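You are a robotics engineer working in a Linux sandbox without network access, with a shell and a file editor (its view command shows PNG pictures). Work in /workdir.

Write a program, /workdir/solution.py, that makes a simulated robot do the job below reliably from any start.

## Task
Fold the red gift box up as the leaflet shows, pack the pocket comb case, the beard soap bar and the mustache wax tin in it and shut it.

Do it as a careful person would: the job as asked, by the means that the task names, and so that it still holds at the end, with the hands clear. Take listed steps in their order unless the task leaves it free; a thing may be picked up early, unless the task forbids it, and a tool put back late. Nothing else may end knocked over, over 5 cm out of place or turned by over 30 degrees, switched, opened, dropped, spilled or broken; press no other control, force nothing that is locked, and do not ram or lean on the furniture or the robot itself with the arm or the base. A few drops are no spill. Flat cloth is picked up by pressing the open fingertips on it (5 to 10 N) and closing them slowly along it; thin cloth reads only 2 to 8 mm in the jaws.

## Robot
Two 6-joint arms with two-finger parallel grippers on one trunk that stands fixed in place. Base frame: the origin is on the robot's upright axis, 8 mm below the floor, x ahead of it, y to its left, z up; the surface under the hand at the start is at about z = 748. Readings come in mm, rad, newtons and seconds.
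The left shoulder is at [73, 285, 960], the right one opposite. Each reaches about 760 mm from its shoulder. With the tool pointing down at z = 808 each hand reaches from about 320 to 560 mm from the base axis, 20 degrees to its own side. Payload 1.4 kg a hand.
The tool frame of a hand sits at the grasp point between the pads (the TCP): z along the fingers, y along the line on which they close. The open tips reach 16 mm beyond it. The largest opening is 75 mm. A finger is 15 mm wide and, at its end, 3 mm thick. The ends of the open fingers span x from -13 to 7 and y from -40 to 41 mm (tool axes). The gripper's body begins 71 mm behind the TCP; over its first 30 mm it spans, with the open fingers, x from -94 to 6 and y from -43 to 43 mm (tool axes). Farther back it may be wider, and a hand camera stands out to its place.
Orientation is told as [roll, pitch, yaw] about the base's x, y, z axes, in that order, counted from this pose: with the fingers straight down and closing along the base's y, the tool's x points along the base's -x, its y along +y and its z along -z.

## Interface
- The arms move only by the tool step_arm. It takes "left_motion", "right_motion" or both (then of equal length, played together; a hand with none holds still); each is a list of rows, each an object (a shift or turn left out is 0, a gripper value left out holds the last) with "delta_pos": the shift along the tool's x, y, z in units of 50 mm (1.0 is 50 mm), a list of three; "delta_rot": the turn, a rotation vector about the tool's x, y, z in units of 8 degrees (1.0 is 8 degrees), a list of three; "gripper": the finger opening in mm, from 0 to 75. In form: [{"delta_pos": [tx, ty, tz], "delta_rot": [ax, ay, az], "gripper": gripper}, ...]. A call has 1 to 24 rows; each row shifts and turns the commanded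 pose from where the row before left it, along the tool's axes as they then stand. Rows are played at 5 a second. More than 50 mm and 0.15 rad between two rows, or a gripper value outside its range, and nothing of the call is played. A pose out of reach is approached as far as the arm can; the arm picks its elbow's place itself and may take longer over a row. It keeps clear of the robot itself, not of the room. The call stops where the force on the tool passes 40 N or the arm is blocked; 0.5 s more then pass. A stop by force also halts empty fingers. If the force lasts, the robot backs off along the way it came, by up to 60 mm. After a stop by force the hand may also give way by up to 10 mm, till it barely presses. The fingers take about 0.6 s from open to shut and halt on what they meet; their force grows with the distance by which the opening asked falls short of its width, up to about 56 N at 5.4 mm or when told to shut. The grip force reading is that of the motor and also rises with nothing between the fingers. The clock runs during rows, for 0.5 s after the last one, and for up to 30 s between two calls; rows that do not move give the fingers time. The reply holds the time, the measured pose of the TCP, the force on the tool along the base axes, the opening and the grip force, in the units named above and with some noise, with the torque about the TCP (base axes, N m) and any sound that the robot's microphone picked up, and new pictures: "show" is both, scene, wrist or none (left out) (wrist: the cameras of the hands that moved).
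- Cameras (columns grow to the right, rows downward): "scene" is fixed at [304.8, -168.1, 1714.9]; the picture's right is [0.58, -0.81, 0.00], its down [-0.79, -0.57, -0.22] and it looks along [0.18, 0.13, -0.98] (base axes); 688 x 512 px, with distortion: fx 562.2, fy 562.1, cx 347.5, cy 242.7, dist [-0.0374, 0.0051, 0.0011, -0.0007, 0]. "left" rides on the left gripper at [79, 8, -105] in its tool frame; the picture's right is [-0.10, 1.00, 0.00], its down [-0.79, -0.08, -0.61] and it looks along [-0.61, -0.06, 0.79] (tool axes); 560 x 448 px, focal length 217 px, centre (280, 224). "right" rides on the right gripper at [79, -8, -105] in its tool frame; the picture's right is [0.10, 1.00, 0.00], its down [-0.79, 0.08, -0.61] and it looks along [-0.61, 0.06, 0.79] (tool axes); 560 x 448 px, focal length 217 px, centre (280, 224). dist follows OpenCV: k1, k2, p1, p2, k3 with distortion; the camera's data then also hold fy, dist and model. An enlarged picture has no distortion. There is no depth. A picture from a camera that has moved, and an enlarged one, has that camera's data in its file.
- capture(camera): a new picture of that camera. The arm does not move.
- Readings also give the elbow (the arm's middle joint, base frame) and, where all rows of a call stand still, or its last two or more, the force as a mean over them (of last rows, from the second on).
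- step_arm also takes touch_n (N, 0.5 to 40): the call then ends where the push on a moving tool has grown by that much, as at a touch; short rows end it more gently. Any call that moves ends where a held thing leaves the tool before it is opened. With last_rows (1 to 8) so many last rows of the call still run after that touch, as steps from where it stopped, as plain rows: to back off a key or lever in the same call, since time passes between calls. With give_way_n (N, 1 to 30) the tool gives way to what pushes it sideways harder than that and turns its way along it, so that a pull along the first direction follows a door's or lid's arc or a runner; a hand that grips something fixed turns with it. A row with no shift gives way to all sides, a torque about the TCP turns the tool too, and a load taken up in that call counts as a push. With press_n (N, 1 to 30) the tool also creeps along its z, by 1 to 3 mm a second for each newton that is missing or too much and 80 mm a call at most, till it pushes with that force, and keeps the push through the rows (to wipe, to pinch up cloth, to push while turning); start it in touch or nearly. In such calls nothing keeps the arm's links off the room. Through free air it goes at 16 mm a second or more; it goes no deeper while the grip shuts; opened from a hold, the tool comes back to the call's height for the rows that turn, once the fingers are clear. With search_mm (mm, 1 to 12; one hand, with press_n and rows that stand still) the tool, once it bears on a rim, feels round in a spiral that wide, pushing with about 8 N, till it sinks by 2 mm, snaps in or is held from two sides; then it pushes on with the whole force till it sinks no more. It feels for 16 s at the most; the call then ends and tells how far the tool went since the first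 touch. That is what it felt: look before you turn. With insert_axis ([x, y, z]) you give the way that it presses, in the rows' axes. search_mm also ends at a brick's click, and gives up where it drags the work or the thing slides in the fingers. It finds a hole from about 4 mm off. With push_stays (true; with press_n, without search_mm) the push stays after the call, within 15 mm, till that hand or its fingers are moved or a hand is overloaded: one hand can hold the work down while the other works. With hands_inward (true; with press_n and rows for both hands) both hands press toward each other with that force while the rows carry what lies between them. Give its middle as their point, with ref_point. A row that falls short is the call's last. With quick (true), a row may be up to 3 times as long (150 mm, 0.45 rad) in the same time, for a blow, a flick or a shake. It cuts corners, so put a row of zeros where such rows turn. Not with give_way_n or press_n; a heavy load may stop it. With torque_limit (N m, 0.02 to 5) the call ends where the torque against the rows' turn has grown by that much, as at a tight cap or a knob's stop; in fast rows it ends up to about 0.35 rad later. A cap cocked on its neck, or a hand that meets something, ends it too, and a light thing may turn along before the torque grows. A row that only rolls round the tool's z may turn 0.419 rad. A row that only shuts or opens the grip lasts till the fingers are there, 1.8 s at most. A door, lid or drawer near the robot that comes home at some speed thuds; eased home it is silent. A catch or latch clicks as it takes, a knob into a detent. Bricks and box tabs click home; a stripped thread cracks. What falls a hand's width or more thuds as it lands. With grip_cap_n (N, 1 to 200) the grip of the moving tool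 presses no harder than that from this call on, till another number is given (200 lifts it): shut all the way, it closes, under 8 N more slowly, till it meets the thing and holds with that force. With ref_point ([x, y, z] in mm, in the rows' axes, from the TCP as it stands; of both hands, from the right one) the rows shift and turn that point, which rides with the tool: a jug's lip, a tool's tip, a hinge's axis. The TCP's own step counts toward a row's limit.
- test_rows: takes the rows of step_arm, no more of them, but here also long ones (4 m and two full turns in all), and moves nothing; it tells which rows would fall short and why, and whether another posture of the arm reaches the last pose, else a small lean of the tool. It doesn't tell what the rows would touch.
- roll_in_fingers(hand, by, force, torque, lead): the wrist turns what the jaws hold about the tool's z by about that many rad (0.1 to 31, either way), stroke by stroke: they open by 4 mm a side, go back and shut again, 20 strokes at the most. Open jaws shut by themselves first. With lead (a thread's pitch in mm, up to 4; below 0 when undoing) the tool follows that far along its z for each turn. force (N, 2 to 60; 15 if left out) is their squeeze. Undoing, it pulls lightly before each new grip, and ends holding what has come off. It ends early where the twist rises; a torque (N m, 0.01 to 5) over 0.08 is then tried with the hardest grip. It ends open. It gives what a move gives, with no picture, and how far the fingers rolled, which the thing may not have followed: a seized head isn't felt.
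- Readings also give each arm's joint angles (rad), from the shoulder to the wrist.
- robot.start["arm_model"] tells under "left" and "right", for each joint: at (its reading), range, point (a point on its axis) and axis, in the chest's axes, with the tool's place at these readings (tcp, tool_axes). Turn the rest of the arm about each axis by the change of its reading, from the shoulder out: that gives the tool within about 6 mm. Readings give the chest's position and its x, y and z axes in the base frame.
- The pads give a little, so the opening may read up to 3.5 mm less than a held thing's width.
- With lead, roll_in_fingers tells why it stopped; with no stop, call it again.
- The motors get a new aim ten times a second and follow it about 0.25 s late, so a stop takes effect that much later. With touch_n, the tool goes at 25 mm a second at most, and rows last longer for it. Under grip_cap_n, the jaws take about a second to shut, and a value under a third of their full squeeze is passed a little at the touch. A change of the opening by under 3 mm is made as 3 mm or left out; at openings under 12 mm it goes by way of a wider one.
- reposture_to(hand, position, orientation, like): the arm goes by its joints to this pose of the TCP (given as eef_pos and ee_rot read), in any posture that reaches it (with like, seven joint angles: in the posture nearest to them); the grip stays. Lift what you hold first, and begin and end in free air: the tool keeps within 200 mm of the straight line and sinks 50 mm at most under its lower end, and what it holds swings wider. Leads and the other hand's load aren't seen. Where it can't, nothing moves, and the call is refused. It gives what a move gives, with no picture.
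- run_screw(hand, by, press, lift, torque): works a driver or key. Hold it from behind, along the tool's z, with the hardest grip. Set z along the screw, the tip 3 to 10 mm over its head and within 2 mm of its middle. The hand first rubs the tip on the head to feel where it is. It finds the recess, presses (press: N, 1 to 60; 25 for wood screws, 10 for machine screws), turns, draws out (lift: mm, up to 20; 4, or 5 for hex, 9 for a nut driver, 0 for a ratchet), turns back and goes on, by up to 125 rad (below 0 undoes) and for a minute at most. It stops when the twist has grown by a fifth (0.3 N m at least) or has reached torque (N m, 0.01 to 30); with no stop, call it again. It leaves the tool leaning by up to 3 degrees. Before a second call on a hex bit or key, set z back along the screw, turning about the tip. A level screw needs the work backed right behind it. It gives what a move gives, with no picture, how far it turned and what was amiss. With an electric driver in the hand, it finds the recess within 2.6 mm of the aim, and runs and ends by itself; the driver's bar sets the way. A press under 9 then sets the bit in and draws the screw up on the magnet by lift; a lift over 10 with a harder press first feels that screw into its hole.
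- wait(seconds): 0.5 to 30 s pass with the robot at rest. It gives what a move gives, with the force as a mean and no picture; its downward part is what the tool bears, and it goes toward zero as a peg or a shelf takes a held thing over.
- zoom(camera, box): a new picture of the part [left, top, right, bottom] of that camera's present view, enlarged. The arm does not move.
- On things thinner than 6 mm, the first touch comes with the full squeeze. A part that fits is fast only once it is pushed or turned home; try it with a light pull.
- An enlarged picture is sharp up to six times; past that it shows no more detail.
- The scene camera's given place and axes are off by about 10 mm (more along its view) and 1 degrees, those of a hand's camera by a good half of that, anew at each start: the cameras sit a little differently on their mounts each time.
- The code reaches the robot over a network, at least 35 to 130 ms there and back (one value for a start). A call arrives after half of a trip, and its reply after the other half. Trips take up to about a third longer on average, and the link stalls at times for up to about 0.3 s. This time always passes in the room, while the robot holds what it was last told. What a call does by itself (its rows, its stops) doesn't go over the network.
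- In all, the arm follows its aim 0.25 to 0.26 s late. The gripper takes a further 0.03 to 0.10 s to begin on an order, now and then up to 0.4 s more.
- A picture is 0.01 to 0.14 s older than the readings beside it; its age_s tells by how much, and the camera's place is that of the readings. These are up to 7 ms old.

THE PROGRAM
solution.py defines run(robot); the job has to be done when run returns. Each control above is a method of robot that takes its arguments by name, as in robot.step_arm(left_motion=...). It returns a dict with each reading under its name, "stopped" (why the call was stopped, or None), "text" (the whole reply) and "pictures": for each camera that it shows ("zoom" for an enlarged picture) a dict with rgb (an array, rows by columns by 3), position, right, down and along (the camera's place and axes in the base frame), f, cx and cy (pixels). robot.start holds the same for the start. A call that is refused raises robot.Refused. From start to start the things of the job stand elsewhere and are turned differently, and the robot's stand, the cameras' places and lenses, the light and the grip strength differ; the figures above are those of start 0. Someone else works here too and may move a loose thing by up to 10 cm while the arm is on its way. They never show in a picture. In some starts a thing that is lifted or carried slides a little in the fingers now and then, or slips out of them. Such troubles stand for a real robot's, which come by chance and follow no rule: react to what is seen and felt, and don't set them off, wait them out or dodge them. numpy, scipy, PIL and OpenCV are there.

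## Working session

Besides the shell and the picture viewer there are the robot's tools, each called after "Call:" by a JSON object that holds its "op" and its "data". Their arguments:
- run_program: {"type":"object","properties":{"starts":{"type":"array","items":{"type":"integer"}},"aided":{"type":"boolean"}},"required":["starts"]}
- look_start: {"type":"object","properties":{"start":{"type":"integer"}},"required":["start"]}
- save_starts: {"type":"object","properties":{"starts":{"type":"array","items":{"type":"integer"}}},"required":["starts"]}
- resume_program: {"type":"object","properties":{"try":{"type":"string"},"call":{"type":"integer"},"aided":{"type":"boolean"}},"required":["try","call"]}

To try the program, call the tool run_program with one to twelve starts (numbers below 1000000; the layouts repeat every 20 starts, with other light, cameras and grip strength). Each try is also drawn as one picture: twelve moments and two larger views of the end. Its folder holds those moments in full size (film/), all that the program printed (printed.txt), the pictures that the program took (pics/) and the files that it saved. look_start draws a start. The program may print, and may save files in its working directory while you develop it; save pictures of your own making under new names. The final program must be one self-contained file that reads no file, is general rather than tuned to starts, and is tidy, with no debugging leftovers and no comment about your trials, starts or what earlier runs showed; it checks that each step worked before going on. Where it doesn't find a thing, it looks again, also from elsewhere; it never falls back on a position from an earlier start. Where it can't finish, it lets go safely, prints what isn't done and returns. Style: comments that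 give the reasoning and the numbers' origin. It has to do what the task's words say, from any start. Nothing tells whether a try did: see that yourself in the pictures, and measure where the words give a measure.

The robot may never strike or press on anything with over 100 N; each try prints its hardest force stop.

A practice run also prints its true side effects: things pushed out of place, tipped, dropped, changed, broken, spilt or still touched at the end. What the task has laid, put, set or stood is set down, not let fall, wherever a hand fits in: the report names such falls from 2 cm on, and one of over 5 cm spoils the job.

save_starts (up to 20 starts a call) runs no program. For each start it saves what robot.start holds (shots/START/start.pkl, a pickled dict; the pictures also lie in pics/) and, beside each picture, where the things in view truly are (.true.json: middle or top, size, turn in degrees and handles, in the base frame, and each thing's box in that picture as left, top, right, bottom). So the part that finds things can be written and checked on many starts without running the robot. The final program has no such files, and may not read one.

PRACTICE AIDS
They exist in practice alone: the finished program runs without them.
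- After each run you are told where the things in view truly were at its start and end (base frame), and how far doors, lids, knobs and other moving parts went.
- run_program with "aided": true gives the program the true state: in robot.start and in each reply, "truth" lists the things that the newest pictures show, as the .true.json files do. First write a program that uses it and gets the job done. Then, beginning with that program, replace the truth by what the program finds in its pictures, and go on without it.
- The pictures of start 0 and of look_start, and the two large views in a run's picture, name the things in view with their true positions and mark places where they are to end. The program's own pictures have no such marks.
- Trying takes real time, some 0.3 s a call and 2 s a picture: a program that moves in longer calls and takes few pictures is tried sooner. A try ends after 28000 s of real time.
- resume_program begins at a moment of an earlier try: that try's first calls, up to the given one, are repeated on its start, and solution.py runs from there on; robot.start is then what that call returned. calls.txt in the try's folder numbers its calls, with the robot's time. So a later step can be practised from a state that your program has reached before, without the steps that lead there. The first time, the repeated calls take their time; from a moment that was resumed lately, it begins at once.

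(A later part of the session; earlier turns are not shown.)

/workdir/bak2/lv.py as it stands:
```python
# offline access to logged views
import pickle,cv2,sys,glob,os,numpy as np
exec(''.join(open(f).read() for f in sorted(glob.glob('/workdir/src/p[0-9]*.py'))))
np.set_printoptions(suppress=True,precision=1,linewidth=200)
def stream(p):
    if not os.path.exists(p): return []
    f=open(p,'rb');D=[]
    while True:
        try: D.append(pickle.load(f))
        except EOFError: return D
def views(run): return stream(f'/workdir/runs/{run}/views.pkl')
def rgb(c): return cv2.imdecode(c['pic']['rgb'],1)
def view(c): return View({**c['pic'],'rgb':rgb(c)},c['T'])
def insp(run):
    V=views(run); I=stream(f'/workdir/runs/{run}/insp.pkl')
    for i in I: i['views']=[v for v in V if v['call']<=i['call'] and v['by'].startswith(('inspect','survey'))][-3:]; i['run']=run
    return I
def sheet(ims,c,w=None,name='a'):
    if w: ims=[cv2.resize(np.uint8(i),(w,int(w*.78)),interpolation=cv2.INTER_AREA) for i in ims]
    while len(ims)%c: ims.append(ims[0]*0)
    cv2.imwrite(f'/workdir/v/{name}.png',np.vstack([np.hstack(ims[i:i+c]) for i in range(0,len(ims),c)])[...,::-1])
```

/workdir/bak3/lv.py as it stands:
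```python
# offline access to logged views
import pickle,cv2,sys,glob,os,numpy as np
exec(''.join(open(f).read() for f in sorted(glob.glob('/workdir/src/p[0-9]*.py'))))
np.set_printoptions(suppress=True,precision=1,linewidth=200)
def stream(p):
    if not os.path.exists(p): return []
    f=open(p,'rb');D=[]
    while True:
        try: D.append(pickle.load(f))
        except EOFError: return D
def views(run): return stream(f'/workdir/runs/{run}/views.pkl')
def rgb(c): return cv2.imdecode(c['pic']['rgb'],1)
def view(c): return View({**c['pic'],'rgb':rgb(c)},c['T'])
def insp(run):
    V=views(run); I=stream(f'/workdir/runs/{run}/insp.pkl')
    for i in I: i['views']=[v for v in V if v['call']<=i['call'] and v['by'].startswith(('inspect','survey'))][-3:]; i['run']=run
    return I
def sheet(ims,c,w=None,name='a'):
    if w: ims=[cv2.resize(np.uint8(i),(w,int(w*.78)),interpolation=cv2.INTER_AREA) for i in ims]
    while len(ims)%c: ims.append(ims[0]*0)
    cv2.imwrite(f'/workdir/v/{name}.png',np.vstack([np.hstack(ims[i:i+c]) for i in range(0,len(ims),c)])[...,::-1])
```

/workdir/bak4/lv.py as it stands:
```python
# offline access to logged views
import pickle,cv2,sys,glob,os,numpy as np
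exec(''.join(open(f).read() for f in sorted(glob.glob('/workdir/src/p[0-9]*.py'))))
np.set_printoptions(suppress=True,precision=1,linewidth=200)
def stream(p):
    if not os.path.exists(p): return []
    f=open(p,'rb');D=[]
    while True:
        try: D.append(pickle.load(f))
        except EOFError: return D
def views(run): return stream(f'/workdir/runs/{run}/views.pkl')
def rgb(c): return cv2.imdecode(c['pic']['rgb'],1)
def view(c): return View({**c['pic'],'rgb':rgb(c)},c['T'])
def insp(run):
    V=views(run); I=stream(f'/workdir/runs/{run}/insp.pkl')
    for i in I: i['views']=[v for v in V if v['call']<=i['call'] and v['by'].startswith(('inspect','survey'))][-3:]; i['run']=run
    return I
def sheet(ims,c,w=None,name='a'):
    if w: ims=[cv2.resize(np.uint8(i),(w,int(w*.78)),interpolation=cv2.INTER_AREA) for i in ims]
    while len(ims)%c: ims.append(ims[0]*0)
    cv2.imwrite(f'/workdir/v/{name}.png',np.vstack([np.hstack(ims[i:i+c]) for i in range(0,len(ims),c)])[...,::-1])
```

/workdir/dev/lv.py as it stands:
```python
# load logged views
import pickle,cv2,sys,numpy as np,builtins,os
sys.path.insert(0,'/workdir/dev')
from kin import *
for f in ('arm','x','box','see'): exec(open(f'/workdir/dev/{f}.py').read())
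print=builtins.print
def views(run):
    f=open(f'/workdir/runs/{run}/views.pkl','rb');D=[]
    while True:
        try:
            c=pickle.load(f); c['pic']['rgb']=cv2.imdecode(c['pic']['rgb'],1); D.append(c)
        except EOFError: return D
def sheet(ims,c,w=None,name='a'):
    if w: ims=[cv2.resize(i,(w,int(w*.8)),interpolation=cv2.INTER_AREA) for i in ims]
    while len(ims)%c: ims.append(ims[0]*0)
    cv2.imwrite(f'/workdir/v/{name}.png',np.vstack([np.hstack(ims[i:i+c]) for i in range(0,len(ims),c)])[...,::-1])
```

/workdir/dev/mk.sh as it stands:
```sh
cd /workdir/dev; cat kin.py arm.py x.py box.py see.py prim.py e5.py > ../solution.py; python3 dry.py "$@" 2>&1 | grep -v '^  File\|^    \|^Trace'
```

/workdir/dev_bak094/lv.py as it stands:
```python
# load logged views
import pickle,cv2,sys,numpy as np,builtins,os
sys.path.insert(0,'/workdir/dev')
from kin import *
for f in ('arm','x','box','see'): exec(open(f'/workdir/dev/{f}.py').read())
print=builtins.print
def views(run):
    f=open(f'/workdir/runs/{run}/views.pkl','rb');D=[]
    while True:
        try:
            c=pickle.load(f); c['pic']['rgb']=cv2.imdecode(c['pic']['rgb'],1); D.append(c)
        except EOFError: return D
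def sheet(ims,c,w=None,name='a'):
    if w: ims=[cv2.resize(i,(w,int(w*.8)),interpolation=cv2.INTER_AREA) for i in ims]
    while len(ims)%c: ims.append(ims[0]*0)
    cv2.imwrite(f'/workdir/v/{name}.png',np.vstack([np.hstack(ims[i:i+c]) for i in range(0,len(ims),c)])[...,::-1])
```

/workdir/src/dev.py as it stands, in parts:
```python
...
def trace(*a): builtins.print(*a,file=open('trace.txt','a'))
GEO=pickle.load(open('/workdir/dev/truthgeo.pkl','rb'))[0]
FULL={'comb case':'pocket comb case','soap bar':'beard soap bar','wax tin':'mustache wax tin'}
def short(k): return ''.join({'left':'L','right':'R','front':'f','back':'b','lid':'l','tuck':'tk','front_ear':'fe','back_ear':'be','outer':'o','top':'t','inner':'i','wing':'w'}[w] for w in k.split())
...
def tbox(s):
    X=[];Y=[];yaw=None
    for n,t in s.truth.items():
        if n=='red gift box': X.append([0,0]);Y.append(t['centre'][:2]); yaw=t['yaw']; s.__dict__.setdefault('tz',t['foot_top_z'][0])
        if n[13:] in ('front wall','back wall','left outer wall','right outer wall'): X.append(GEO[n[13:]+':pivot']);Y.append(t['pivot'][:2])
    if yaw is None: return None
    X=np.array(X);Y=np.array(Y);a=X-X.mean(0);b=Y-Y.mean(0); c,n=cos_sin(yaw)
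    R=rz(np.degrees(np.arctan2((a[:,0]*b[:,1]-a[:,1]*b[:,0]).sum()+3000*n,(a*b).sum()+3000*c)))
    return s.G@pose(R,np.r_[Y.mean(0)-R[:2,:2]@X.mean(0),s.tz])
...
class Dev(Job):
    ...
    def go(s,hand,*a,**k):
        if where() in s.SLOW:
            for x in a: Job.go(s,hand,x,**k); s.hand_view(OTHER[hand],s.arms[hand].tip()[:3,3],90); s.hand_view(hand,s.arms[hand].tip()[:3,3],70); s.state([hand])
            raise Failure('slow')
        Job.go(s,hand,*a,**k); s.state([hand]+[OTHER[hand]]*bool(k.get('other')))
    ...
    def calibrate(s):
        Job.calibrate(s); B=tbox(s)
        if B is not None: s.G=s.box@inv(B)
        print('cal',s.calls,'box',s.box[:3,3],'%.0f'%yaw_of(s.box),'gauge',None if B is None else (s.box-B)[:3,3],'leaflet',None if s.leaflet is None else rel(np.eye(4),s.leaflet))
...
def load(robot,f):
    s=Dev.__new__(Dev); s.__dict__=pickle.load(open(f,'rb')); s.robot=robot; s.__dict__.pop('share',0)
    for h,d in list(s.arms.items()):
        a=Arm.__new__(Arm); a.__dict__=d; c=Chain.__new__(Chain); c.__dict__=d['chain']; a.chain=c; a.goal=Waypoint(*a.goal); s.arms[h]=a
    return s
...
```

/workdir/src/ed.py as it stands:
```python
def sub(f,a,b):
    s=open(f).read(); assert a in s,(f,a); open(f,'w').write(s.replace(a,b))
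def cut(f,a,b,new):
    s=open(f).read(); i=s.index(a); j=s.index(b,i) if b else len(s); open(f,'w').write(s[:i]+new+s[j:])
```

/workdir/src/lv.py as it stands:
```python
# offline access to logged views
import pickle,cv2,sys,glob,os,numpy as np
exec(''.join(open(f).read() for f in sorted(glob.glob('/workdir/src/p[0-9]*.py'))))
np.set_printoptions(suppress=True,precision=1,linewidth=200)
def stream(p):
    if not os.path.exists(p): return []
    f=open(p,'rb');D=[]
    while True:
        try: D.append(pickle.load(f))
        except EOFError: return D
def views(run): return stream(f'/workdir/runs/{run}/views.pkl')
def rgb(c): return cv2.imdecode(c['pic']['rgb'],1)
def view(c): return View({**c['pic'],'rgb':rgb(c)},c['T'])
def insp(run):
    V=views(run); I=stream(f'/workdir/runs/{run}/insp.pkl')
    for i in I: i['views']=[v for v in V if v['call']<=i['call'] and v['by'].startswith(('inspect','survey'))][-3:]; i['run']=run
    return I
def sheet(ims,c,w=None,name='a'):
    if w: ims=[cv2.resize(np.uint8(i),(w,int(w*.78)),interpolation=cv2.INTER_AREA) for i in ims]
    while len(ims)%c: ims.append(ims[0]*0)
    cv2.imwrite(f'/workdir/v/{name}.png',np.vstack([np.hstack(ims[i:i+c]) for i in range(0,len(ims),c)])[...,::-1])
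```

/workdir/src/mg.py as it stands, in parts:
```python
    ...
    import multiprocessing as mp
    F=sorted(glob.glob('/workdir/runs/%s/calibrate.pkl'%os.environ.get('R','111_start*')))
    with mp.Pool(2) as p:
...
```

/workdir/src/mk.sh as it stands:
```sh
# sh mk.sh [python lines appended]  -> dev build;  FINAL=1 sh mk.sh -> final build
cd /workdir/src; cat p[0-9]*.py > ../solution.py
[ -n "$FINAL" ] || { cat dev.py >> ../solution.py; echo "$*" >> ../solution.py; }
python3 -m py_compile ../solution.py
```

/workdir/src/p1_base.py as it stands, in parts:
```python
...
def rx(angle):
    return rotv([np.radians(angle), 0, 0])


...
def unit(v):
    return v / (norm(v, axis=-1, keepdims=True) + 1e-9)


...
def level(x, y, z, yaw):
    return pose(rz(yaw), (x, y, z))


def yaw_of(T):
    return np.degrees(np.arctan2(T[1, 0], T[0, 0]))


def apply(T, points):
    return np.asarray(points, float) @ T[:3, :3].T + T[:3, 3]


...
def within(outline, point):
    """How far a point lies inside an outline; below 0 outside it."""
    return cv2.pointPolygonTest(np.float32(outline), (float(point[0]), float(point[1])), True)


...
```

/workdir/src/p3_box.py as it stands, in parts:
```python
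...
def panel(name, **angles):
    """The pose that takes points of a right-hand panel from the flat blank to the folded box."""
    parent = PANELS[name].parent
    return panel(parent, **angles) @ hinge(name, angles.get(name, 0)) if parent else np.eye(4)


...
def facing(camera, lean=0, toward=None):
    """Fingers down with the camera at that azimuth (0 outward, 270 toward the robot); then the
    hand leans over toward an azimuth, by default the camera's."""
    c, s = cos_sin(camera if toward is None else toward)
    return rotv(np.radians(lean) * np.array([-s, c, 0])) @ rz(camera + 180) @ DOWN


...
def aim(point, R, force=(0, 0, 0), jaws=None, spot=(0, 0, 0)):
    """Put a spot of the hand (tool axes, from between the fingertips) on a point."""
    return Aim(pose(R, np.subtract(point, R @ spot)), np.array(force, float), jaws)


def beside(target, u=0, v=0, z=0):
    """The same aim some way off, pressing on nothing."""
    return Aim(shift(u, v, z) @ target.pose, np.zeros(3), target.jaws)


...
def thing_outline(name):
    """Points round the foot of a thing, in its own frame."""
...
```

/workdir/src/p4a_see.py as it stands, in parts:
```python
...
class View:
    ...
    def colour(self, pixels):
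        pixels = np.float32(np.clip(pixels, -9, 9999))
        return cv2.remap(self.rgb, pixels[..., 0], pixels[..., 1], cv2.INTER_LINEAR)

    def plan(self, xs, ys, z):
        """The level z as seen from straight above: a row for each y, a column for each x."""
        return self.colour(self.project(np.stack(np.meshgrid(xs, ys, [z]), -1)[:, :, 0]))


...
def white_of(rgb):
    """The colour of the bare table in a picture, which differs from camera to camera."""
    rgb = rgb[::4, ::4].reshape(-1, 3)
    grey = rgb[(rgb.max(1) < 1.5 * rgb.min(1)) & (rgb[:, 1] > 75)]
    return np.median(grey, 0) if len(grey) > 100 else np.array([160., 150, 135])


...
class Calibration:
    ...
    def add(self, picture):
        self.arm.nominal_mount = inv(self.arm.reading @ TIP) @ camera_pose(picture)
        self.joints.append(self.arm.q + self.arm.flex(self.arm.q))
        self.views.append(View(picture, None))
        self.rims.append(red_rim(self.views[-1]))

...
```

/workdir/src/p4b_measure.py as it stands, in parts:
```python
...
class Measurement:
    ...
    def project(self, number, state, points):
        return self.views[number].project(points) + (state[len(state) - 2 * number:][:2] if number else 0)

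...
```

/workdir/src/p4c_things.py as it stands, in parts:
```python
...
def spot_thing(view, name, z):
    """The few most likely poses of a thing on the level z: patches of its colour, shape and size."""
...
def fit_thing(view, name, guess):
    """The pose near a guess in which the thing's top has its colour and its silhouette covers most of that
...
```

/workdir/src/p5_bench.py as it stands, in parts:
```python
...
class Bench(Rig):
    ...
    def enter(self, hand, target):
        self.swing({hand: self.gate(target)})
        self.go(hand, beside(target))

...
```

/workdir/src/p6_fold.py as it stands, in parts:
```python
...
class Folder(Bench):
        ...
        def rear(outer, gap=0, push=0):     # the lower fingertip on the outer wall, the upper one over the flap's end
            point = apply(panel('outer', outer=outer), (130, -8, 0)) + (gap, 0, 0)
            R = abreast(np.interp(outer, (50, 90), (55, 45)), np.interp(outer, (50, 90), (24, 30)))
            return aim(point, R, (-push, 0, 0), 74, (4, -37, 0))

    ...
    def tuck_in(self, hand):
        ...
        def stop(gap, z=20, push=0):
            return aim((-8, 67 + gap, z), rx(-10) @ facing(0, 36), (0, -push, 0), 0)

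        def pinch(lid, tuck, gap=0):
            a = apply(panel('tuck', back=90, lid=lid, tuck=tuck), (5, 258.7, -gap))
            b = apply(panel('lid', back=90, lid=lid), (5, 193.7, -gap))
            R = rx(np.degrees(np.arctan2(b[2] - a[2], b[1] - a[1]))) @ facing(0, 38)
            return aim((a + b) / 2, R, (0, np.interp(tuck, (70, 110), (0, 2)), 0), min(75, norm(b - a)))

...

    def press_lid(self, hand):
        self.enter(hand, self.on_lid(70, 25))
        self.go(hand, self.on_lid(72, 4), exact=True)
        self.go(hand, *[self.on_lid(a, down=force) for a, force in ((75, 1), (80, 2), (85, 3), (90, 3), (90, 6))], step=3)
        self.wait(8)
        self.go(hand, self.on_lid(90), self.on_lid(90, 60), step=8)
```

```bash
cd /workdir/src; export OMP_NUM_THREADS=1; cat /workdir/runs/119_start36/o.txt | cut -c1-150; grep -E 'tuck_in:[23]|press_lid:[235]' /workdir/runs/119_start36/trace.txt | cut -c1-150 | head -24
cat > t.py <<'EOF'
from lv import *
FULL={'comb case':'pocket comb case','soap bar':'beard soap bar','wax tin':'mustache wax tin'}
out=[];col=[]
for r in sorted(glob.glob('/workdir/runs/11[78]_*')):
    try: d=pickle.load(open(r+'/calibrate.pkl','rb'))
    except Exception: continue
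    m=999
    for c in views(r.split('/')[-1]):
        if not c['by'].startswith(('pick','find:')): continue
        for n,N in FULL.items():
            t=c['truth'].get(N)
            if t is None: continue
            T=c['G']@level(*t['centre'][:2],t['foot_top_z'][0],t['yaw']); m=min(m,within(d['table'],T[:2,3]))
            v=view(c)
            if n=='wax tin' and c['by'].startswith(('pick','find:5','find:10')) and norm(v.project(T[:3,3])-v.rgb.shape[1::-1]*np.array(.5))<70:
                P=np.vstack([thing_outline(n)*k+(0,0,18) for k in (.2,.4,.6,.7,.8)]); q=np.median(v.colour(v.project(apply(T,P))[None])[0]/white_of(v.rgb),0)+.03; col.append((q[0]/q[1],q[1]/q[2],q[1]))
    out.append((r[-11:].replace('start',''),int(m),*np.int32(d['table'].min(0)),*np.int32(d['table'].max(0))))
for o in out: print(*o,end=' | ')
np.set_printoptions(precision=2); print(len(col),np.percentile(col,[0,5,50,95,100],axis=0))
EOF
python3 t.py
```

```text
965 lower_lid r sh0.69 l=52 Rw=105(99) tk=61
994 tuck_in r sh0.66 Lw=90(98) l=54 Rw=90(99) tk=63
1022 tuck_in r mv[ 0 -8  0] sh0.71 Lw=90(98) l=54 Rw=90(99) tk=65
1051 tuck_in r sh0.71 Lw=90(98) l=54 Rw=90(99) tk=66
1077 tuck_in r mv[ 0 -7  1] sh0.71 Lw=90(98) l=54 Rw=90(99) tk=68
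FAILED 1077 Failure('could not fold the lid') ['shut_lid:2015', 'bend:1907', 'until:1892', 'attempt:1904', 'attempt:2008', 'bend:1907', 'until:1890']
real 220 s
972 tuck_in:20 R[-7.6 70.3 17.5] g0 F[-1  5  0] 
974 tuck_in:21 L[ 44.3 -31.6 159. ] g72 F[ 1 -2 -1] 
979 tuck_in:22 L[  2.2 -29.4 125.6] g72 F[0 2 0] 
980 tuck_in:23 R[-7.4 67.1 17.2] g0 F[-1  2 -1] 
981 tuck_in:26 L[  0.8 -21.4 116. ] g50 F[0 1 1] R[-8.4 61.2 17. ] g0 F[0 2 0] box[-1.1 -2.  -0.5] l=60
982 tuck_in:26 L[  1.8   1.1 117.8] g35 F[-1  1  0] R[-8.5 61.9 17. ] g0 F[-1  2 -1] box[-1.3 -2.1 -0.7] l=55
983 tuck_in:26 L[  1.8  -5.6 111. ] g35 F[0 1 0] R[-8.5 61.8 16.9] g0 F[-1  2 -1] box[-1.4 -2.  -0.8] l=62
984 tuck_in:26 L[  1.9 -12.6  99.8] g35 F[0 0 2] R[-8.6 61.7 16.9] g0 F[0 3 0] box[-1.4 -2.  -0.8] l=72
985 tuck_in:26 L[  1.3 -16.5  91.5] g35 F[1 0 2] R[-8.6 61.6 16.9] g0 F[ 0  3 -2] box[-1.4 -2.  -0.8] l=79
986 tuck_in:27 L[  3.8 -47.1  74.9] g57 F[ 1 -2  1] R[-9.1 63.9 17.2] g0 F[ 1 -1  0] box[-1.4 -3.  -0.8] l=76
987 tuck_in:28 L[  3.7 -48.1  63. ] g57 F[ 1 -1  2] box[-1.3 -3.  -0.8] l=85 tk=65
988 tuck_in:29 L[  4.8 -48.9 119.5] g57 F[ 1  1 -1] R[-10.9  79.9 105.8] g0 F[ 1 -2 -1] box[-1.5 -3.  -0.8] l=51
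1001 tuck_in:20 R[-7.5 70.1 15.8] g0 F[-1  2 -1] 
1003 tuck_in:21 L[ 45.3 -35.1 154.9] g71 F[ 1 -1  0] 
1007 tuck_in:22 L[  4.8 -34.  118.7] g71 F[-1  0 -1] 
1008 tuck_in:23 R[-7.6 66.9 17.4] g0 F[-1  5 -1] 
1009 tuck_in:26 L[  1.3 -22.5 114.1] g49 F[-1  0  1] R[-6.4 61.5 16.4] g0 F[-1  0  1] box[-0.  -2.3 -0.8] l=60 tk=69
1010 tuck_in:26 L[  2.4   0.6 118. ] g34 F[ 0  2 -1] R[-6.7 62.  16.1] g0 F[0 1 0]  b=91 l=56
1011 tuck_in:26 L[  1.8  -6.2 110.3] g34 F[0 1 1] R[-6.2 61.6 16.2] g0 F[-1  2 -1] box[-0.3 -2.3 -1.5] l=63
1012 tuck_in:26 L[  1.7 -12.9 101.1] g34 F[1 0 3] R[-6.1 61.5 16.1] g0 F[-2  1  0] box[-0.3 -2.3 -1.5] l=71
1013 tuck_in:26 L[  1.8 -16.8  91.9] g37 F[0 0 2] R[-6.3 61.3 16.1] g0 F[ 0  0 -1] box[-0.3 -2.3 -1.5] l=79
1014 tuck_in:27 L[  4.6 -49.2  74.9] g57 F[ 0 -1  0] R[-6.2 65.  16.6] g0 F[ 0  0 -1] box[-0.5 -8.2  0.8] l=75
1015 tuck_in:28 L[  4.6 -48.8  62.7] g57 F[ 0 -1  2] box[-0.5 -8.2  0.8] l=85 tk=65
1016 tuck_in:29 L[  3.4 -47.4 120.9] g57 F[0 0 0] R[ -7.1  84.2 105.2] g0 F[-2  2  0] box[-0.5 -8.2  0.8] l=52
117_20 70 255 -510 695 505 | 117_21 66 190 -495 695 520 | 117_23 79 140 -515 695 500 | 117_25 60 145 -510 695 550 | 117_28 3 195 -515 695 505 | 117_30 111 135 -525 695 615 | 117_31 55 140 -505 695 540 | 117_33 83 165 -500 695 515 | 117_35 56 155 -515 695 505 | 117_36 48 220 -500 695 510 | 118_20 70 255 -505 695 505 | 118_21 66 190 -500 695 520 | 118_24 124 155 -510 695 615 | 118_28 3 195 -515 695 510 | 118_30 113 125 -520 695 615 | 118_33 82 165 -500 695 520 | 118_35 56 155 -515 695 505 | 118_36 50 220 -500 695 515 | 118_37 119 205 -510 695 495 | 118_39 118 205 -515 695 510 | 116 [[1.   0.94 0.16]
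 [1.02 0.95 0.19]
 [1.06 0.99 0.27]
 [1.41 1.38 0.38]
 [2.67 1.76 0.62]]
```

```bash
cd /workdir/src; cat > e.py <<'EOF'
from ed import *
cut('p6_fold.py','''        def pinch(lid, tuck, gap=0):''','''    def press_lid''','''        def rear(lid):
            return apply(panel('lid', back=90, lid=lid), (5, 193.7, -4))

        def pinch(front, lid, push=0):      # the front fingertip at that (v, z), the rear one on the lid
            a, b = np.r_[5, front], rear(lid)
            R = rx(np.degrees(np.arctan2(b[2] - a[2], b[1] - a[1]))) @ facing(0, 38)
            return aim((a + b) / 2, R, (0, push, 0), min(75, norm(b - a)))

        def press(lid):     # the rear finger alone; the front one passes outside the wall
            return aim(rear(lid), rx(10) @ facing(0, 38), (0, 0, -1), 56, (0, -28, 0))

        on_flap = apply(panel('tuck', back=90, lid=lid, tuck=tuck), (5, 260, 0))[1:]
        over = pinch(on_flap + (-6, 14), lid - 8)
        self.enter(hand, stop(12, 110))
        self.go(hand, stop(8, 40), stop(4), step=15, exact=True)
        self.enter(steerer, beside(over, 40, 0, 40))
        self.go(steerer, over, exact=True)
        self.go(hand, stop(0), step=3)
        # At first the lid ducks instead of the flap bending, so the front finger goes down before it goes in.
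        # Past the right angle the push lifts the lid again, and the flap's end clears the wall.
        for shape in ((-61, 85), 52), ((-50, 85), 52, 1), ((-40, 86), 53, 2), ((-42, 78), 61, 2), ((-44, 69), 69, 2):
            self.go(steerer, pinch(*shape), other=[stop(0, push=1)], step=2, turn=.05)
        self.go(steerer, press(74), other=[stop(0)], step=3, turn=.05)
        self.go(steerer, press(86), step=3)
        self.go(steerer, beside(press(86), z=60), other=[stop(10), stop(15, 108)])

''')
EOF
python3 e.py; sh mk.sh "RESUME=('118','fold_flaps')"; export OMP_NUM_THREADS=1; python3 mg.py "[383,399]" tuck_in
```

```text
tuck_in 383 body 74 tuck_in:29 p12 [77, 78, 80] joint 8 tuck_in:21 j4 [11, 13, 14]
tuck_in 399 body 85 tuck_in:29 p12 [88, 89, 91] joint 5 tuck_in:21 j4 [8, 10, 12]
```

Call:
{"op": "resume_program", "data": {"try": "118_start36", "call": 939, "aided": true}}

```text
start 36: the program ran to its end; ended at 1825 s after 97 calls; force stops 0; side effects: none; picture: runs/120_start36/film.png
truly, at the start (base frame, mm): red gift box middle [409.0, -161.0, 742.0], turned -93.0 degrees; pocket comb case middle [537.0, -378.0, 749.0], turned -38.0 degrees; red gift box inside top [413.0, -161.0, 743.0], turned -93.0 degrees; beard soap bar middle [374.0, -323.0, 753.0], turned -62.0 degrees; mustache wax tin middle [380.0, 244.0, 750.0], turned -89.0 degrees; red gift box right front ear middle [320.0, -266.0, 742.0], turned to -0.0 degrees (shut 90.0, open 0.0); red gift box front wall middle [325.0, -156.0, 742.0], turned to 0.0 degrees (shut 90.0, open 0.0); red gift box right outer wall middle [403.0, -278.0, 742.0], turned to -0.0 degrees (shut 90.0, open 0.0); red gift box left front ear middle [332.0, -46.0, 742.0], turned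 to -0.0 degrees (shut 90.0, open 0.0); red gift box right wall top middle [401.0, -309.0, 742.0], turned to 0.0 degrees (shut 90.0, open 0.0); red gift box right inner wall middle [399.0, -340.0, 742.0], turned to 0.0 degrees (shut 90.0, open 0.0); red gift box left inner wall middle [419.0, 19.0, 742.0], turned to 0.0 degrees (shut 90.0, open 0.0); red gift box left wall top middle [417.0, -12.0, 742.0], turned to 0.0 degrees (shut 90.0, open 0.0); red gift box left outer wall middle [416.0, -43.0, 742.0], turned to -0.0 degrees (shut 90.0, open 0.0); red gift box right back ear middle [486.0, -275.0, 742.0], turned to -0.0 degrees (shut 90.0, open 0.0); red gift box back wall middle [494.0, -165.0, 742.0], turned to -0.0 degrees (shut 90.0, open 0.0)
truly, at the end (base frame, mm): red gift box middle [403.0, 4.0, 742.0], turned -95.0 degrees; pocket comb case middle [367.0, -1.0, 751.0], turned 83.0 degrees; beard soap bar middle [429.0, -29.0, 753.0], turned 87.0 degrees; red gift box right wall top middle [395.0, -82.0, 800.0], turned to 88.0 degrees (shut 90.0, open 0.0); red gift box left wall top middle [410.0, 89.0, 800.0], turned to 95.8 degrees (shut 90.0, open 0.0); red gift box right outer wall middle [395.0, -85.0, 771.0], turned to 89.6 degrees (shut 90.0, open 0.0); red gift box right lid wing middle [394.0, -73.0, 785.0], turned to 98.8 degrees (shut 90.0, open 0.0); red gift box right inner wall middle [396.0, -80.0, 772.0], turned to 91.8 degrees (shut 90.0, open 0.0); red gift box left outer wall middle [410.0, 92.0, 771.0], turned to 89.6 degrees (shut 90.0, open 0.0); red gift box left lid wing middle [408.0, 80.0, 785.0], turned to 98.4 degrees (shut 90.0, open 0.0); red gift box left inner wall middle [410.0, 87.0, 771.0], turned to 83.9 degrees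 (shut 90.0, open 0.0); red gift box tuck flap middle [350.0, 8.0, 786.0], turned to 94.1 degrees (shut 90.0, open 0.0); red gift box lid middle [405.0, 3.0, 806.0], turned to 84.6 degrees (shut 90.0, open 0.0); red gift box front wall middle [347.0, 8.0, 771.0], turned to 89.6 degrees (shut 90.0, open 0.0); red gift box back wall middle [459.0, -1.0, 771.0], turned to 89.2 degrees (shut 90.0, open 0.0)
truly, parts that move: red gift box right front ear turns from 90 (shut) to 0 (open) degrees: -0 at the start, -0 to 89.5 on the way, 89.5 at the end; red gift box front wall turns from 90 (shut) to 0 (open) degrees: 0 at the start, 0 to 89.6 on the way, 89.6 at the end; red gift box right outer wall turns from 90 (shut) to 0 (open) degrees: -0 at the start, -0 to 89.6 on the way, 89.6 at the end; red gift box left front ear turns from 90 (shut) to 0 (open) degrees: -0 at the start, -0 to -0 on the way, -0 at the end; red gift box right wall top turns from 90 (shut) to 0 (open) degrees: 0 at the start, 0 to 88.1 on the way, 88 at the end; red gift box right inner wall turns from 90 (shut) to 0 (open) degrees: 0 at the start, 0 to 92 on the way, 91.8 at the end; red gift box left inner wall turns from 90 (shut) to 0 (open) degrees: 0 at the start, 0 to 84 on the way, 83.9 at the end; red gift box left wall top turns from 90 (shut) to 0 (open) degrees: 0 at the start, 0 to 96.6 on the way, 95.8 at the end
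```

```bash
cd /workdir/src; cat > tk.sh <<'EOF'
d=$(ls -td /workdir/runs/*/ | head -1); echo $d; cut -c1-130 $d/o.txt; grep -E 'tuck_in:(2[89]|3)|press_lid:[235]' $d/trace.txt | sed 's/R\[.*\] g0 F\[[^]]*\]//' | cut -c1-130 | head -${1:-12}
EOF
sh tk.sh
```

```text
/workdir/runs/120_start36/
962 lower_lid r mv[ 1 -3  0] sh0.70 Lw=119(98) l=52 Rw=104(99) tk=61(67)
991 tuck_in r mv[ 1  6 -3] Lw=90(98) l=86 Rw=90(99) tk=89(96)
1006 press_lid r mv[-2  5 -3] Lw=90(98) l=86 Rw=90(99)
1020 press_lid r Lw=90(98) l=86 Rw=90(99)
1035 press_lid r mv[-3  2  0] Lw=90(98) l=88 Rw=90(99)
-- shut_lid 1035
DONE
real 170 s
978 tuck_in:29 L[  2.1 -33.7  97.6] g65 F[-1  0  0]   l=63 tk=82
979 tuck_in:29 L[  3.1 -25.8  98.4] g54 F[ 0 -1  2]   l=61 tk=106
980 tuck_in:29 L[  3.5 -25.3  94.9] g44 F[ 1 -2  1]   l=63 tk=114
981 tuck_in:29 L[  4.3 -24.3  88.3] g40 F[ 1 -2  2]  box[ 0.2  5.3 -3.3] l=67
982 tuck_in:29 L[  4.  -26.9  80.7] g36 F[-1 -2  2]  box[ 0.4  6.1 -3.7] l=71
983 tuck_in:30 L[  0.4 -42.8  80.8] g55 F[ 1 -2  0]  box[ 0.4  6.2 -3.7] l=73 tk=102
984 tuck_in:31 L[  2.4 -45.   66.9] g54 F[1 0 3] box[ 0.4  6.1 -3.7] l=83 tk=96
985 tuck_in:32 L[  5.1 -47.5 123.4] g54 F[0 0 0]  box[ 0.5  6.1 -3.7]
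998 press_lid:2  
999 press_lid:3   b=88 l=87 tk=92
1001 press_lid:5  box[-3.4  4.7 -2.8] b=89 l=84 tk=94
1012 press_lid:2  
```

```bash
cd /workdir/src; export OMP_NUM_THREADS=1; cat > th.py <<'EOF'
# true places of the things in the box after each action: python3 th.py "118_*"
from lv import *
FULL={'c':'pocket comb case','s':'beard soap bar','t':'mustache wax tin'}
for r in sorted(glob.glob('/workdir/runs/'+sys.argv[1])):
    last={};o=[]
    for i in insp(r.split('/')[-1]):
        if i['tbox'] is None or i['folds']['right outer']<80: continue
        c=i['views'][-1]
        for n,N in FULL.items():
            t=c['truth'].get(N)
            if t is None: continue
            D=inv(i['tbox'])@c['G']@level(*t['centre'][:2],0,t['yaw']); p=np.r_[D[:2,3],0 if n=='t' else (yaw_of(D)+90)%180-90]
            if abs(p[0])<90 and np.abs(p-last.get(n,999)).max()>2.5: last[n]=p; o.append('%s:%s(%.0f,%.0f%s)'%(i['tag'].split()[0].replace('pack',''),n,*p[:2],'' if n=='t' else ',%.0f'%p[2]))
    print(r.split('/')[-1].replace('start',''),*o)
EOF
python3 th.py "11[678]_*"; python3 th.py "120_*"; grep -E '^[0-9]+ pack:1[5-9]|pack:2' /workdir/runs/118_start36/trace.txt | cut -c1-140 | head -5
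```

```text
116_34 :c(13,-18,-3) :c(12,-25,-5) :s(29,27,-0) :t(-47,23)
117_20
117_21
117_23 :c(13,-15,-0) :s(28,30,-0) :c(12,-19,4) :t(-43,22)
117_25 :c(17,-25,5) :c(17,-31,1) :s(29,25,1) :t(-43,21) drag:s(31,26,2) fold_wing:c(15,-32,1)
117_28
117_30
117_31 :c(14,-22,1) :c(13,-27,-2) :s(23,27,2) :t(-45,29)
117_33 :c(15,-18,1) :c(15,-25,-4) :s(28,26,1)
117_35
117_36 :c(12,-16,-2) :c(11,-29,-3) :s(25,28,-1) :s(29,29,-1) :t(-48,21) fold_tuck:c(8,-34,-3) fold_tuck:t(-48,18)
118_20 :c(12,-24,-1) :c(11,-28,-2) :s(27,26,-0) :s(30,27,1) :t(-44,25) fold_tuck:c(8,-28,-3)
118_21 :c(22,-21,7) :c(21,-31,1) :s(34,24,2) :t(-39,22)
118_24 :c(12,-21,-4) :c(11,-25,-5) :s(28,27,-1) :c(8,-24,-5) :t(-44,26)
118_28 :c(11,-21,-2) :c(11,-25,-3) :s(27,25,1) :t(-44,25)
118_30 :c(17,-24,4) :c(15,-27,2) :s(27,26,2) :s(30,27,2) :t(-44,22)
118_33 :c(12,-12,-1) :c(15,-18,-3) :s(28,30,1)
118_35 :c(10,-15,6) :c(8,-33,3) :s(24,24,-4) :s(28,26,-2) :t(-50,23)
118_36 :c(13,-18,-0) :c(9,-36,-3) :s(27,27,2) :s(30,28,1) :t(-45,23)
118_37 :c(13,-18,-1) :c(12,-26,-4) :s(29,26,1) :t(-44,24) fold_wing:s(31,27,0)
118_39 :c(13,-20,-1) :c(12,-27,-5) :s(27,22,-0) :c(10,-28,-6) :t(-46,23)
120_36 lower_lid:c(9,-34,-3) lower_lid:s(31,29,2) lower_lid:t(-45,25)
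778 pack:19 R[13.3 28.5 10.4] g0 F[ 2 -2  0] box[-1.4 -2.1  0. ]
783 pack:20 R[14.4  1.5 10.5] g0 F[-2  1  1] box[-1.2 -2.1  0. ]
784 pack:21 R[13.8  4.8 37.5] g0 F[ 0 -1  0] box[-1.2 -2.1  0. ]
785 pack:22 R[ 10.1 -31.6  88.4] g0 F[-1  2 -1] box[-1.1 -2.1  0. ]
821 pack:22 R[26.7 -3.  93.6] g0 F[-1  2  0] box[0.1 1.6 0.8]
```

```bash
cd /workdir/src; for s in 36 35 28; do echo == $s; awk '/find soap/{n++} n>=2' /workdir/runs/118_start$s/trace.txt | grep -E 'pack:(9|1[0-9]|2[0-9])|let_go' | awk '/soap/{f=1} f' | tail -14 | head -7| cut -c1-140; done; grep -E '^81[0-9]|^82[01]' /workdir/runs/118_start36/calls.txt | cut -c1-150 | head -12
```

```text
== 36
811 pack:10 R[28.  13.1 81.6] g46 F[-2  1 -1]  soap[-4 -1 -8] t18
816 pack:11 R[27.4 22.2 38.1] g46 F[-2  2 -1]  soap[-5  0 -7] t18
817 pack:12 R[29.5 23.2 23.9] g46 F[ 0 -1  0]  soap[-4 -1 -7] t18
818 let_go:4 R[30.1 25.5 12.1] g46 F[0 0 1]  soap[-4 -2 -6] t19
819 let_go:6 R[29.5 26.1 11.9] g54 F[ 0 -1  0] 
820 let_go:7 R[28.3 27.5 42.1] g54 F[ 1 -1 -1] box[0.1 1.6 0.8]
821 pack:22 R[26.7 -3.  93.6] g0 F[-1  2  0] box[0.1 1.6 0.8]
== 35
937 pack:10 R[27.3 15.5 82.8] g46 F[-1  2 -1]  soap[-2 -1 -6] t18
942 pack:11 R[28.4 19.1 35.8] g46 F[ 0  0 -1]  soap[-3 -1 -5] t17
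943 pack:12 R[26.3 23.7 28.6] g46 F[0 0 2]  soap[-2  0 -5] t18
944 let_go:4 R[24.7 28.7 25.9] g46 F[0 1 5]  soap[-1 -2 -6] t19
945 let_go:6 R[28.1 25.  18.9] g54 F[ 1 -1  1] box[2.1 5.1 1.6]
946 let_go:7 R[28.7 23.9 41.7] g54 F[ 0  0 -1] box[2.1 5.1 1.6]
947 pack:22 R[28.9 -3.7 93.8] g0 F[-1  1  0] box[2.1 5.1 1.6]
== 28
793 pack:10 R[25.9 13.6 84.2] g46 F[ 0 -1 -1] box[-0.6 -1.7  0.2] soap[-5 -2 -8] t18
797 pack:11 R[28.3 24.5 37.1] g46 F[-1  1  0] box[-0.6 -1.7  0.2] soap[-6 -1 -7] t18
798 pack:12 R[29.8 22.5 23.3] g46 F[ 0 -1  0] box[-0.6 -1.7  0.2] soap[-5 -1 -7] t18
799 let_go:4 R[29.6 21.8 13.4] g46 F[1 0 2] box[-0.6 -1.7  0.2] soap[-5 -2 -8] t18
800 let_go:6 R[28.9 23.4 14.2] g54 F[ 1 -1  0] box[-0.8 -1.8  0.4]
801 let_go:7 R[27.3 23.9 40.7] g54 F[ 0 -1 -1] box[-0.8 -1.8  0.4]
802 pack:22 R[27.1 -4.9 92.7] g0 F[-2  2 -2] box[-0.8 -1.8  0.4]
810 1426.2 s step_arm
811 1427.0 s step_arm
812 1428.8 s step_arm
813 1429.7 s step_arm
814 1430.5 s step_arm
815 1431.5 s step_arm
816 1432.3 s step_arm
817 1433.5 s step_arm
818 1435.6 s step_arm
819 1437.0 s step_arm
820 1438.2 s step_arm
821 1439.8 s step_arm
```

```bash
cd /workdir/src; export OMP_NUM_THREADS=1; cat > t.py <<'EOF'
from lv import *
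import multiprocessing as mp
cv2.setNumThreads(1)
def one(r):
    R=[]
    for c in views(r.split('/')[-1]):
        if not c['by'].startswith(('pick','find:')): continue
        v=view(c); t=c['truth'].get('mustache wax tin'); T=None if t is None else c['G']@level(*t['centre'][:2],t['foot_top_z'][0],0)
        for g in spot_thing(v,'wax tin',c['box'][2,3]):
            p=fit_thing(v,'wax tin',g)
            if p is None: continue
            px=v.project(p[:3,3])
            if (px<20).any() or (px>np.array(v.rgb.shape[1::-1])-20).any(): continue
            P=np.vstack([thing_outline('wax tin')*k+(0,0,18) for k in np.sqrt(np.linspace(.03,.9,12))]); q=v.colour(v.project(apply(p,P))[None])[0]/white_of(v.rgb)+.03
            R.append((T is not None and norm((T-p)[:2,3])<20,r[-11:].replace('start',''),c['call'],c['by'],np.int32(p[:2,3]).tolist(),round(float((q.max(1)<1.25*q.min(1)).mean()),2)))
    return R
with mp.Pool(2) as p: R=sum(p.map(one,sorted(glob.glob('/workdir/runs/11[678]_*'))),[])
T=sorted((x for x in R if x[0]),key=lambda x:x[-1]); F=[x[1:] for x in R if not x[0]]
print(len(T),[x[1:] for x in T[:6]],T[len(T)//2][-1]); print(len(F)); seen=set()
for f in sorted(F,key=lambda x:-x[-1]):
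    k=(f[0][-2:],f[2],f[3][0]//60,f[3][1]//60)
    if k not in seen: seen.add(k); print(f)
EOF
time python3 t.py
```

```text
300 [('118_30', 1082, 'find:5', [402, 29], 0.11), ('118_20', 1062, 'find:10', [413, 24], 0.15), ('118_37', 979, 'find:4', [413, 22], 0.16), ('118_37', 982, 'find:5', [415, 22], 0.16), ('118_28', 852, 'find:5', [414, 46], 0.17), ('118_28', 851, 'find:4', [413, 46], 0.21)] 0.66
259
('118_24', 866, 'pick:12', [493, 347], 0.91)
('118_39', 805, 'pick:12', [379, -397], 0.83)
('117_33', 836, 'pick:12', [440, -400], 0.81)
('118_35', 924, 'pick:12', [445, -389], 0.78)
('118_37', 81, 'pick:12', [481, -375], 0.76)
('118_21', 896, 'pick:12', [485, -372], 0.68)
('118_20', 75, 'pick:12', [724, -277], 0.57)
('118_39', 830, 'pick:12', [340, -363], 0.54)
('117_28', 48, 'find:4', [200, -131], 0.49)
('117_28', 80, 'find:4', [198, -109], 0.4)
('117_25', 87, 'pick:12', [360, -338], 0.37)
('118_30', 995, 'pick:12', [250, -495], 0.35)
('118_37', 147, 'find:5', [481, -613], 0.31)
('117_23', 957, 'pick:12', [168, -53], 0.29)
('118_37', 823, 'find:5', [478, -611], 0.26)
('116_34', 796, 'pick:12', [480, -458], 0.24)
('117_31', 859, 'pick:12', [445, -448], 0.24)
('117_36', 59, 'pick:12', [257, -349], 0.21)
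('118_28', 733, 'pick:12', [205, -499], 0.19)
('118_37', 120, 'pick:12', [531, -233], 0.19)
('118_30', 931, 'pick:12', [624, -575], 0.18)
('117_33', 787, 'pick:12', [507, -402], 0.16)
('118_20', 1061, 'find:10', [231, -25], 0.16)
('118_36', 750, 'pick:12', [541, -395], 0.16)
('118_35', 873, 'pick:12', [524, -395], 0.14)
('117_33', 55, 'find:5', [336, -608], 0.13)
('117_33', 68, 'pick:12', [169, -578], 0.12)
('118_37', 830, 'pick:12', [256, -587], 0.11)
('117_33', 940, 'find:5', [360, -607], 0.1)
('117_23', 51, 'find:4', [647, -606], 0.08)
('117_33', 132, 'find:4', [159, -591], 0.08)
('118_21', 1063, 'find:10', [416, 15], 0.08)
('118_35', 924, 'pick:12', [713, -568], 0.08)
('118_28', 733, 'pick:12', [471, -435], 0.07)
('118_28', 820, 'pick:12', [227, -7], 0.07)
('117_23', 45, 'find:4', [580, -606], 0.06)
('117_36', 836, 'pick:12', [241, 105], 0.05)
('118_33', 798, 'pick:12', [267, -594], 0.05)
('118_36', 839, 'pick:12', [171, -138], 0.05)
('117_20', 118, 'pick:12', [279, 41], 0.04)
('117_36', 836, 'pick:12', [238, 92], 0.03)
('118_28', 820, 'pick:12', [236, 87], 0.03)
('117_33', 47, 'find:4', [209, -599], 0.02)
('117_33', 870, 'find:5', [425, -610], 0.02)
('118_33', 88, 'pick:12', [563, -606], 0.02)
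('117_30', 192, 'pick:12', [596, -580], 0.01)
('117_33', 47, 'find:4', [292, -606], 0.01)
('118_24', 88, 'pick:12', [571, -591], 0.01)
('118_33', 747, 'pick:12', [376, -595], 0.01)
('117_23', 922, 'pick:12', [155, -579], 0.0)
('117_23', 922, 'pick:12', [415, -580], 0.0)
('117_30', 68, 'find:4', [696, -585], 0.0)
('117_30', 199, 'pick:12', [691, -577], 0.0)
('117_33', 44, 'find:4', [220, -602], 0.0)
('117_33', 51, 'find:5', [197, -599], 0.0)
('117_33', 55, 'find:5', [293, -608], 0.0)
('117_33', 870, 'find:5', [217, -602], 0.0)
('118_24', 58, 'pick:12', [207, -332], 0.0)
('118_24', 119, 'pick:12', [325, -616], 0.0)
('118_24', 866, 'pick:12', [214, -259], 0.0)
('118_30', 1044, 'pick:12', [247, -379], 0.0)
('118_33', 868, 'find:4', [300, -610], 0.0)
('118_35', 873, 'pick:12', [304, -599], 0.0)
('118_37', 54, 'find:4', [493, -609], 0.0)
('118_37', 120, 'pick:12', [391, -612], 0.0)
('118_37', 146, 'find:4', [577, -609], 0.0)
('118_37', 943, 'pick:12', [220, -278], 0.0)
('118_37', 943, 'pick:12', [208, -107], 0.0)
('118_37', 979, 'find:4', [466, -612], 0.0)
real	0m32.776s
user	0m58.865s
sys	0m0.452s
```

```bash
cd /workdir/src; export OMP_NUM_THREADS=1; cat > t.py <<'EOF'
from lv import *
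import multiprocessing as mp
cv2.setNumThreads(1)
def one(r):
    R=[]
    for c in views(r.split('/')[-1]):
        if not c['by'].startswith(('pick','find:5','find:10')): continue
        v=view(c); t=c['truth'].get('mustache wax tin'); T=None if t is None else c['G']@level(*t['centre'][:2],t['foot_top_z'][0],0)
        G=spot_thing(v,'wax tin',c['box'][2,3])
        if T is not None and norm(v.project(T[:3,3])-v.rgb.shape[1::-1]*np.array(.5))<70: G=[g for g in G if norm((T-g)[:2,3])>25]+[level(*T[:2,3]+2,c['box'][2,3],0)]
        elif T is not None: G=[g for g in G if norm((T-g)[:2,3])>40]
        for g in G:
            p=fit_thing(v,'wax tin',g); true=T is not None and norm((T-g)[:2,3])<20
            if p is None and not true: continue
            if p is None: print('miss',r[-11:],c['call'],c['by']); p=g
            px=v.project(p[:3,3])
            if (px<20).any() or (px>np.array(v.rgb.shape[1::-1])-20).any(): continue
            a=np.arange(-36,36,.5)
            R.append((true,r[-11:].replace('start',''),c['call'],c['by'],p,v.plan(p[0,3]+a,p[1,3]+a,p[2,3]+18)/white_of(v.rgb)))
    return R
with mp.Pool(2) as p: R=sum(p.map(one,sorted(glob.glob('/workdir/runs/11[5678]_*'))),[])
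pickle.dump(R,open('/tmp/tins.pkl','wb'))
T=[x for x in R if x[0]]; F=[x for x in R if not x[0]]; print(len(T),len(F))
sheet([np.uint8(np.clip(x[-1]*300,0,255)) for x in T[::max(1,len(T)//27)][:27]+F[::len(F)//18][:18]],9)
EOF
python3 t.py
```

```text
miss 118_start20 1046 find:5
119 142
```

View /workdir/v/a.png

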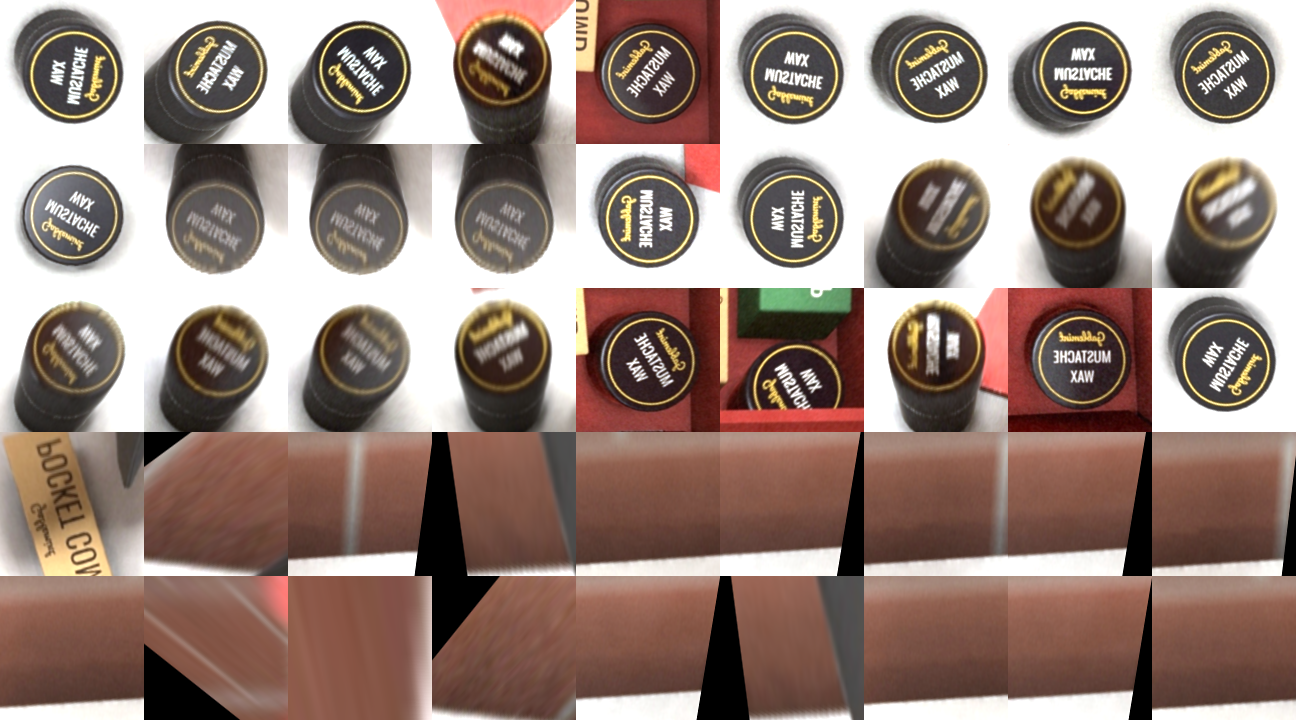

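```bash
cd /workdir/src; export OMP_NUM_THREADS=1; cat > x.py <<'EOF'
from lv import *
R=pickle.load(open('/tmp/tins.pkl','rb'))
ring=unit(thing_outline('wax tin'))[:,:2]
def f(im,th):
    P=np.float32((ring[:,None]*np.arange(15,29.1,.5)[:,None]+36)*2); c=cv2.remap(im,P[...,0],P[...,1],1); y=c[...,1]-c[...,2]
    return ((y[:,5:-5]-np.maximum(y[:,:-10],y[:,10:])).max(1)>th).mean()
np.set_printoptions(precision=2)
for th in .01,.015,.02,.03,.05:
    print(th,np.sort([f(x[-1],th) for x in R if x[0]])[:10],np.sort([f(x[-1],th) for x in R if not x[0]])[::-1][:14])
print([(x[1:4],f(x[-1],.02)) for x in R if not x[0] and f(x[-1],.02)>.3][:8])
EOF
python3 x.py
```

```text
0.01 [0.38 0.44 0.44 0.5  0.62 0.62 0.62 0.62 0.62 0.69] [0.75 0.75 0.62 0.56 0.56 0.56 0.56 0.5  0.44 0.44 0.44 0.38 0.38 0.38]
0.015 [0.38 0.38 0.38 0.38 0.38 0.44 0.44 0.56 0.62 0.62] [0.62 0.5  0.44 0.38 0.38 0.38 0.31 0.31 0.31 0.31 0.31 0.25 0.25 0.25]
0.02 [0.31 0.31 0.31 0.38 0.38 0.44 0.44 0.5  0.56 0.62] [0.31 0.31 0.31 0.25 0.25 0.25 0.25 0.25 0.25 0.19 0.12 0.12 0.12 0.12]
0.03 [0.25 0.25 0.31 0.31 0.31 0.38 0.44 0.44 0.5  0.5 ] [0.25 0.25 0.25 0.25 0.19 0.19 0.12 0.06 0.06 0.06 0.06 0.06 0.06 0.  ]
0.05 [0.12 0.19 0.19 0.19 0.19 0.25 0.25 0.25 0.25 0.31] [0.12 0.12 0.12 0.06 0.06 0.06 0.06 0.   0.   0.   0.   0.   0.   0.  ]
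[(('117_31', 859, 'pick:12'), np.float64(0.3125)), (('118_35', 873, 'pick:12'), np.float64(0.3125)), (('118_37', 81, 'pick:12'), np.float64(0.3125))]
```

```bash
cd /workdir/src; export OMP_NUM_THREADS=1; cat >> x.py <<'EOF'
print([(x[1:4],float(f(x[-1],.025))) for x in R if x[0] and f(x[-1],.025)<.5])
print([(x[1:4],np.int32(x[4][:2,3]).tolist(),float(f(x[-1],.025))) for x in R if not x[0] and f(x[-1],.025)>.1])
EOF
python3 x.py | tail -2; grep -n "" /workdir/runs/118_start30/o.txt | head -12 | cut -c1-140
```

```text
[(('118_20', 1001, 'pick:12'), 0.3125), (('118_20', 1046, 'find:5'), 0.375), (('118_20', 1062, 'find:10'), 0.25), (('118_21', 1063, 'find:10'), 0.3125), (('118_30', 1082, 'find:5'), 0.3125), (('118_36', 90, 'pick:12'), 0.4375), (('118_37', 982, 'find:5'), 0.3125)]
[(('116_34', 796, 'pick:12'), [480, -458], 0.1875), (('117_31', 859, 'pick:12'), [445, -448], 0.25), (('118_21', 896, 'pick:12'), [485, -372], 0.25), (('118_21', 1063, 'find:10'), [416, 15], 0.25), (('118_28', 733, 'pick:12'), [471, -435], 0.125), (('118_35', 873, 'pick:12'), [524, -395], 0.25), (('118_36', 750, 'pick:12'), [541, -395], 0.25), (('118_37', 81, 'pick:12'), [481, -375], 0.1875), (('118_37', 120, 'pick:12'), [531, -233], 0.125), (('118_37', 891, 'pick:12'), [487, -389], 0.125)]
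1:cal 50 box [341.9  64.  735. ] -109 gauge [-4.4  3.8  1. ] leaflet [663.  151.9 -82.5]
2:-- calibrate 50
3:107 put_aside s
4:148 put_aside c
5:  find err comb case [ 2.7 11.4]
6:190 put_aside c
7:  find err comb case [ 0.1 12.2]
8:231 put_aside c
9:  find err comb case [ 7.6 13.2]
10:-- clear_table 239
11:256 drag mv[-6  0 -1]
12:293 pop_ear r b Rbe=35
```

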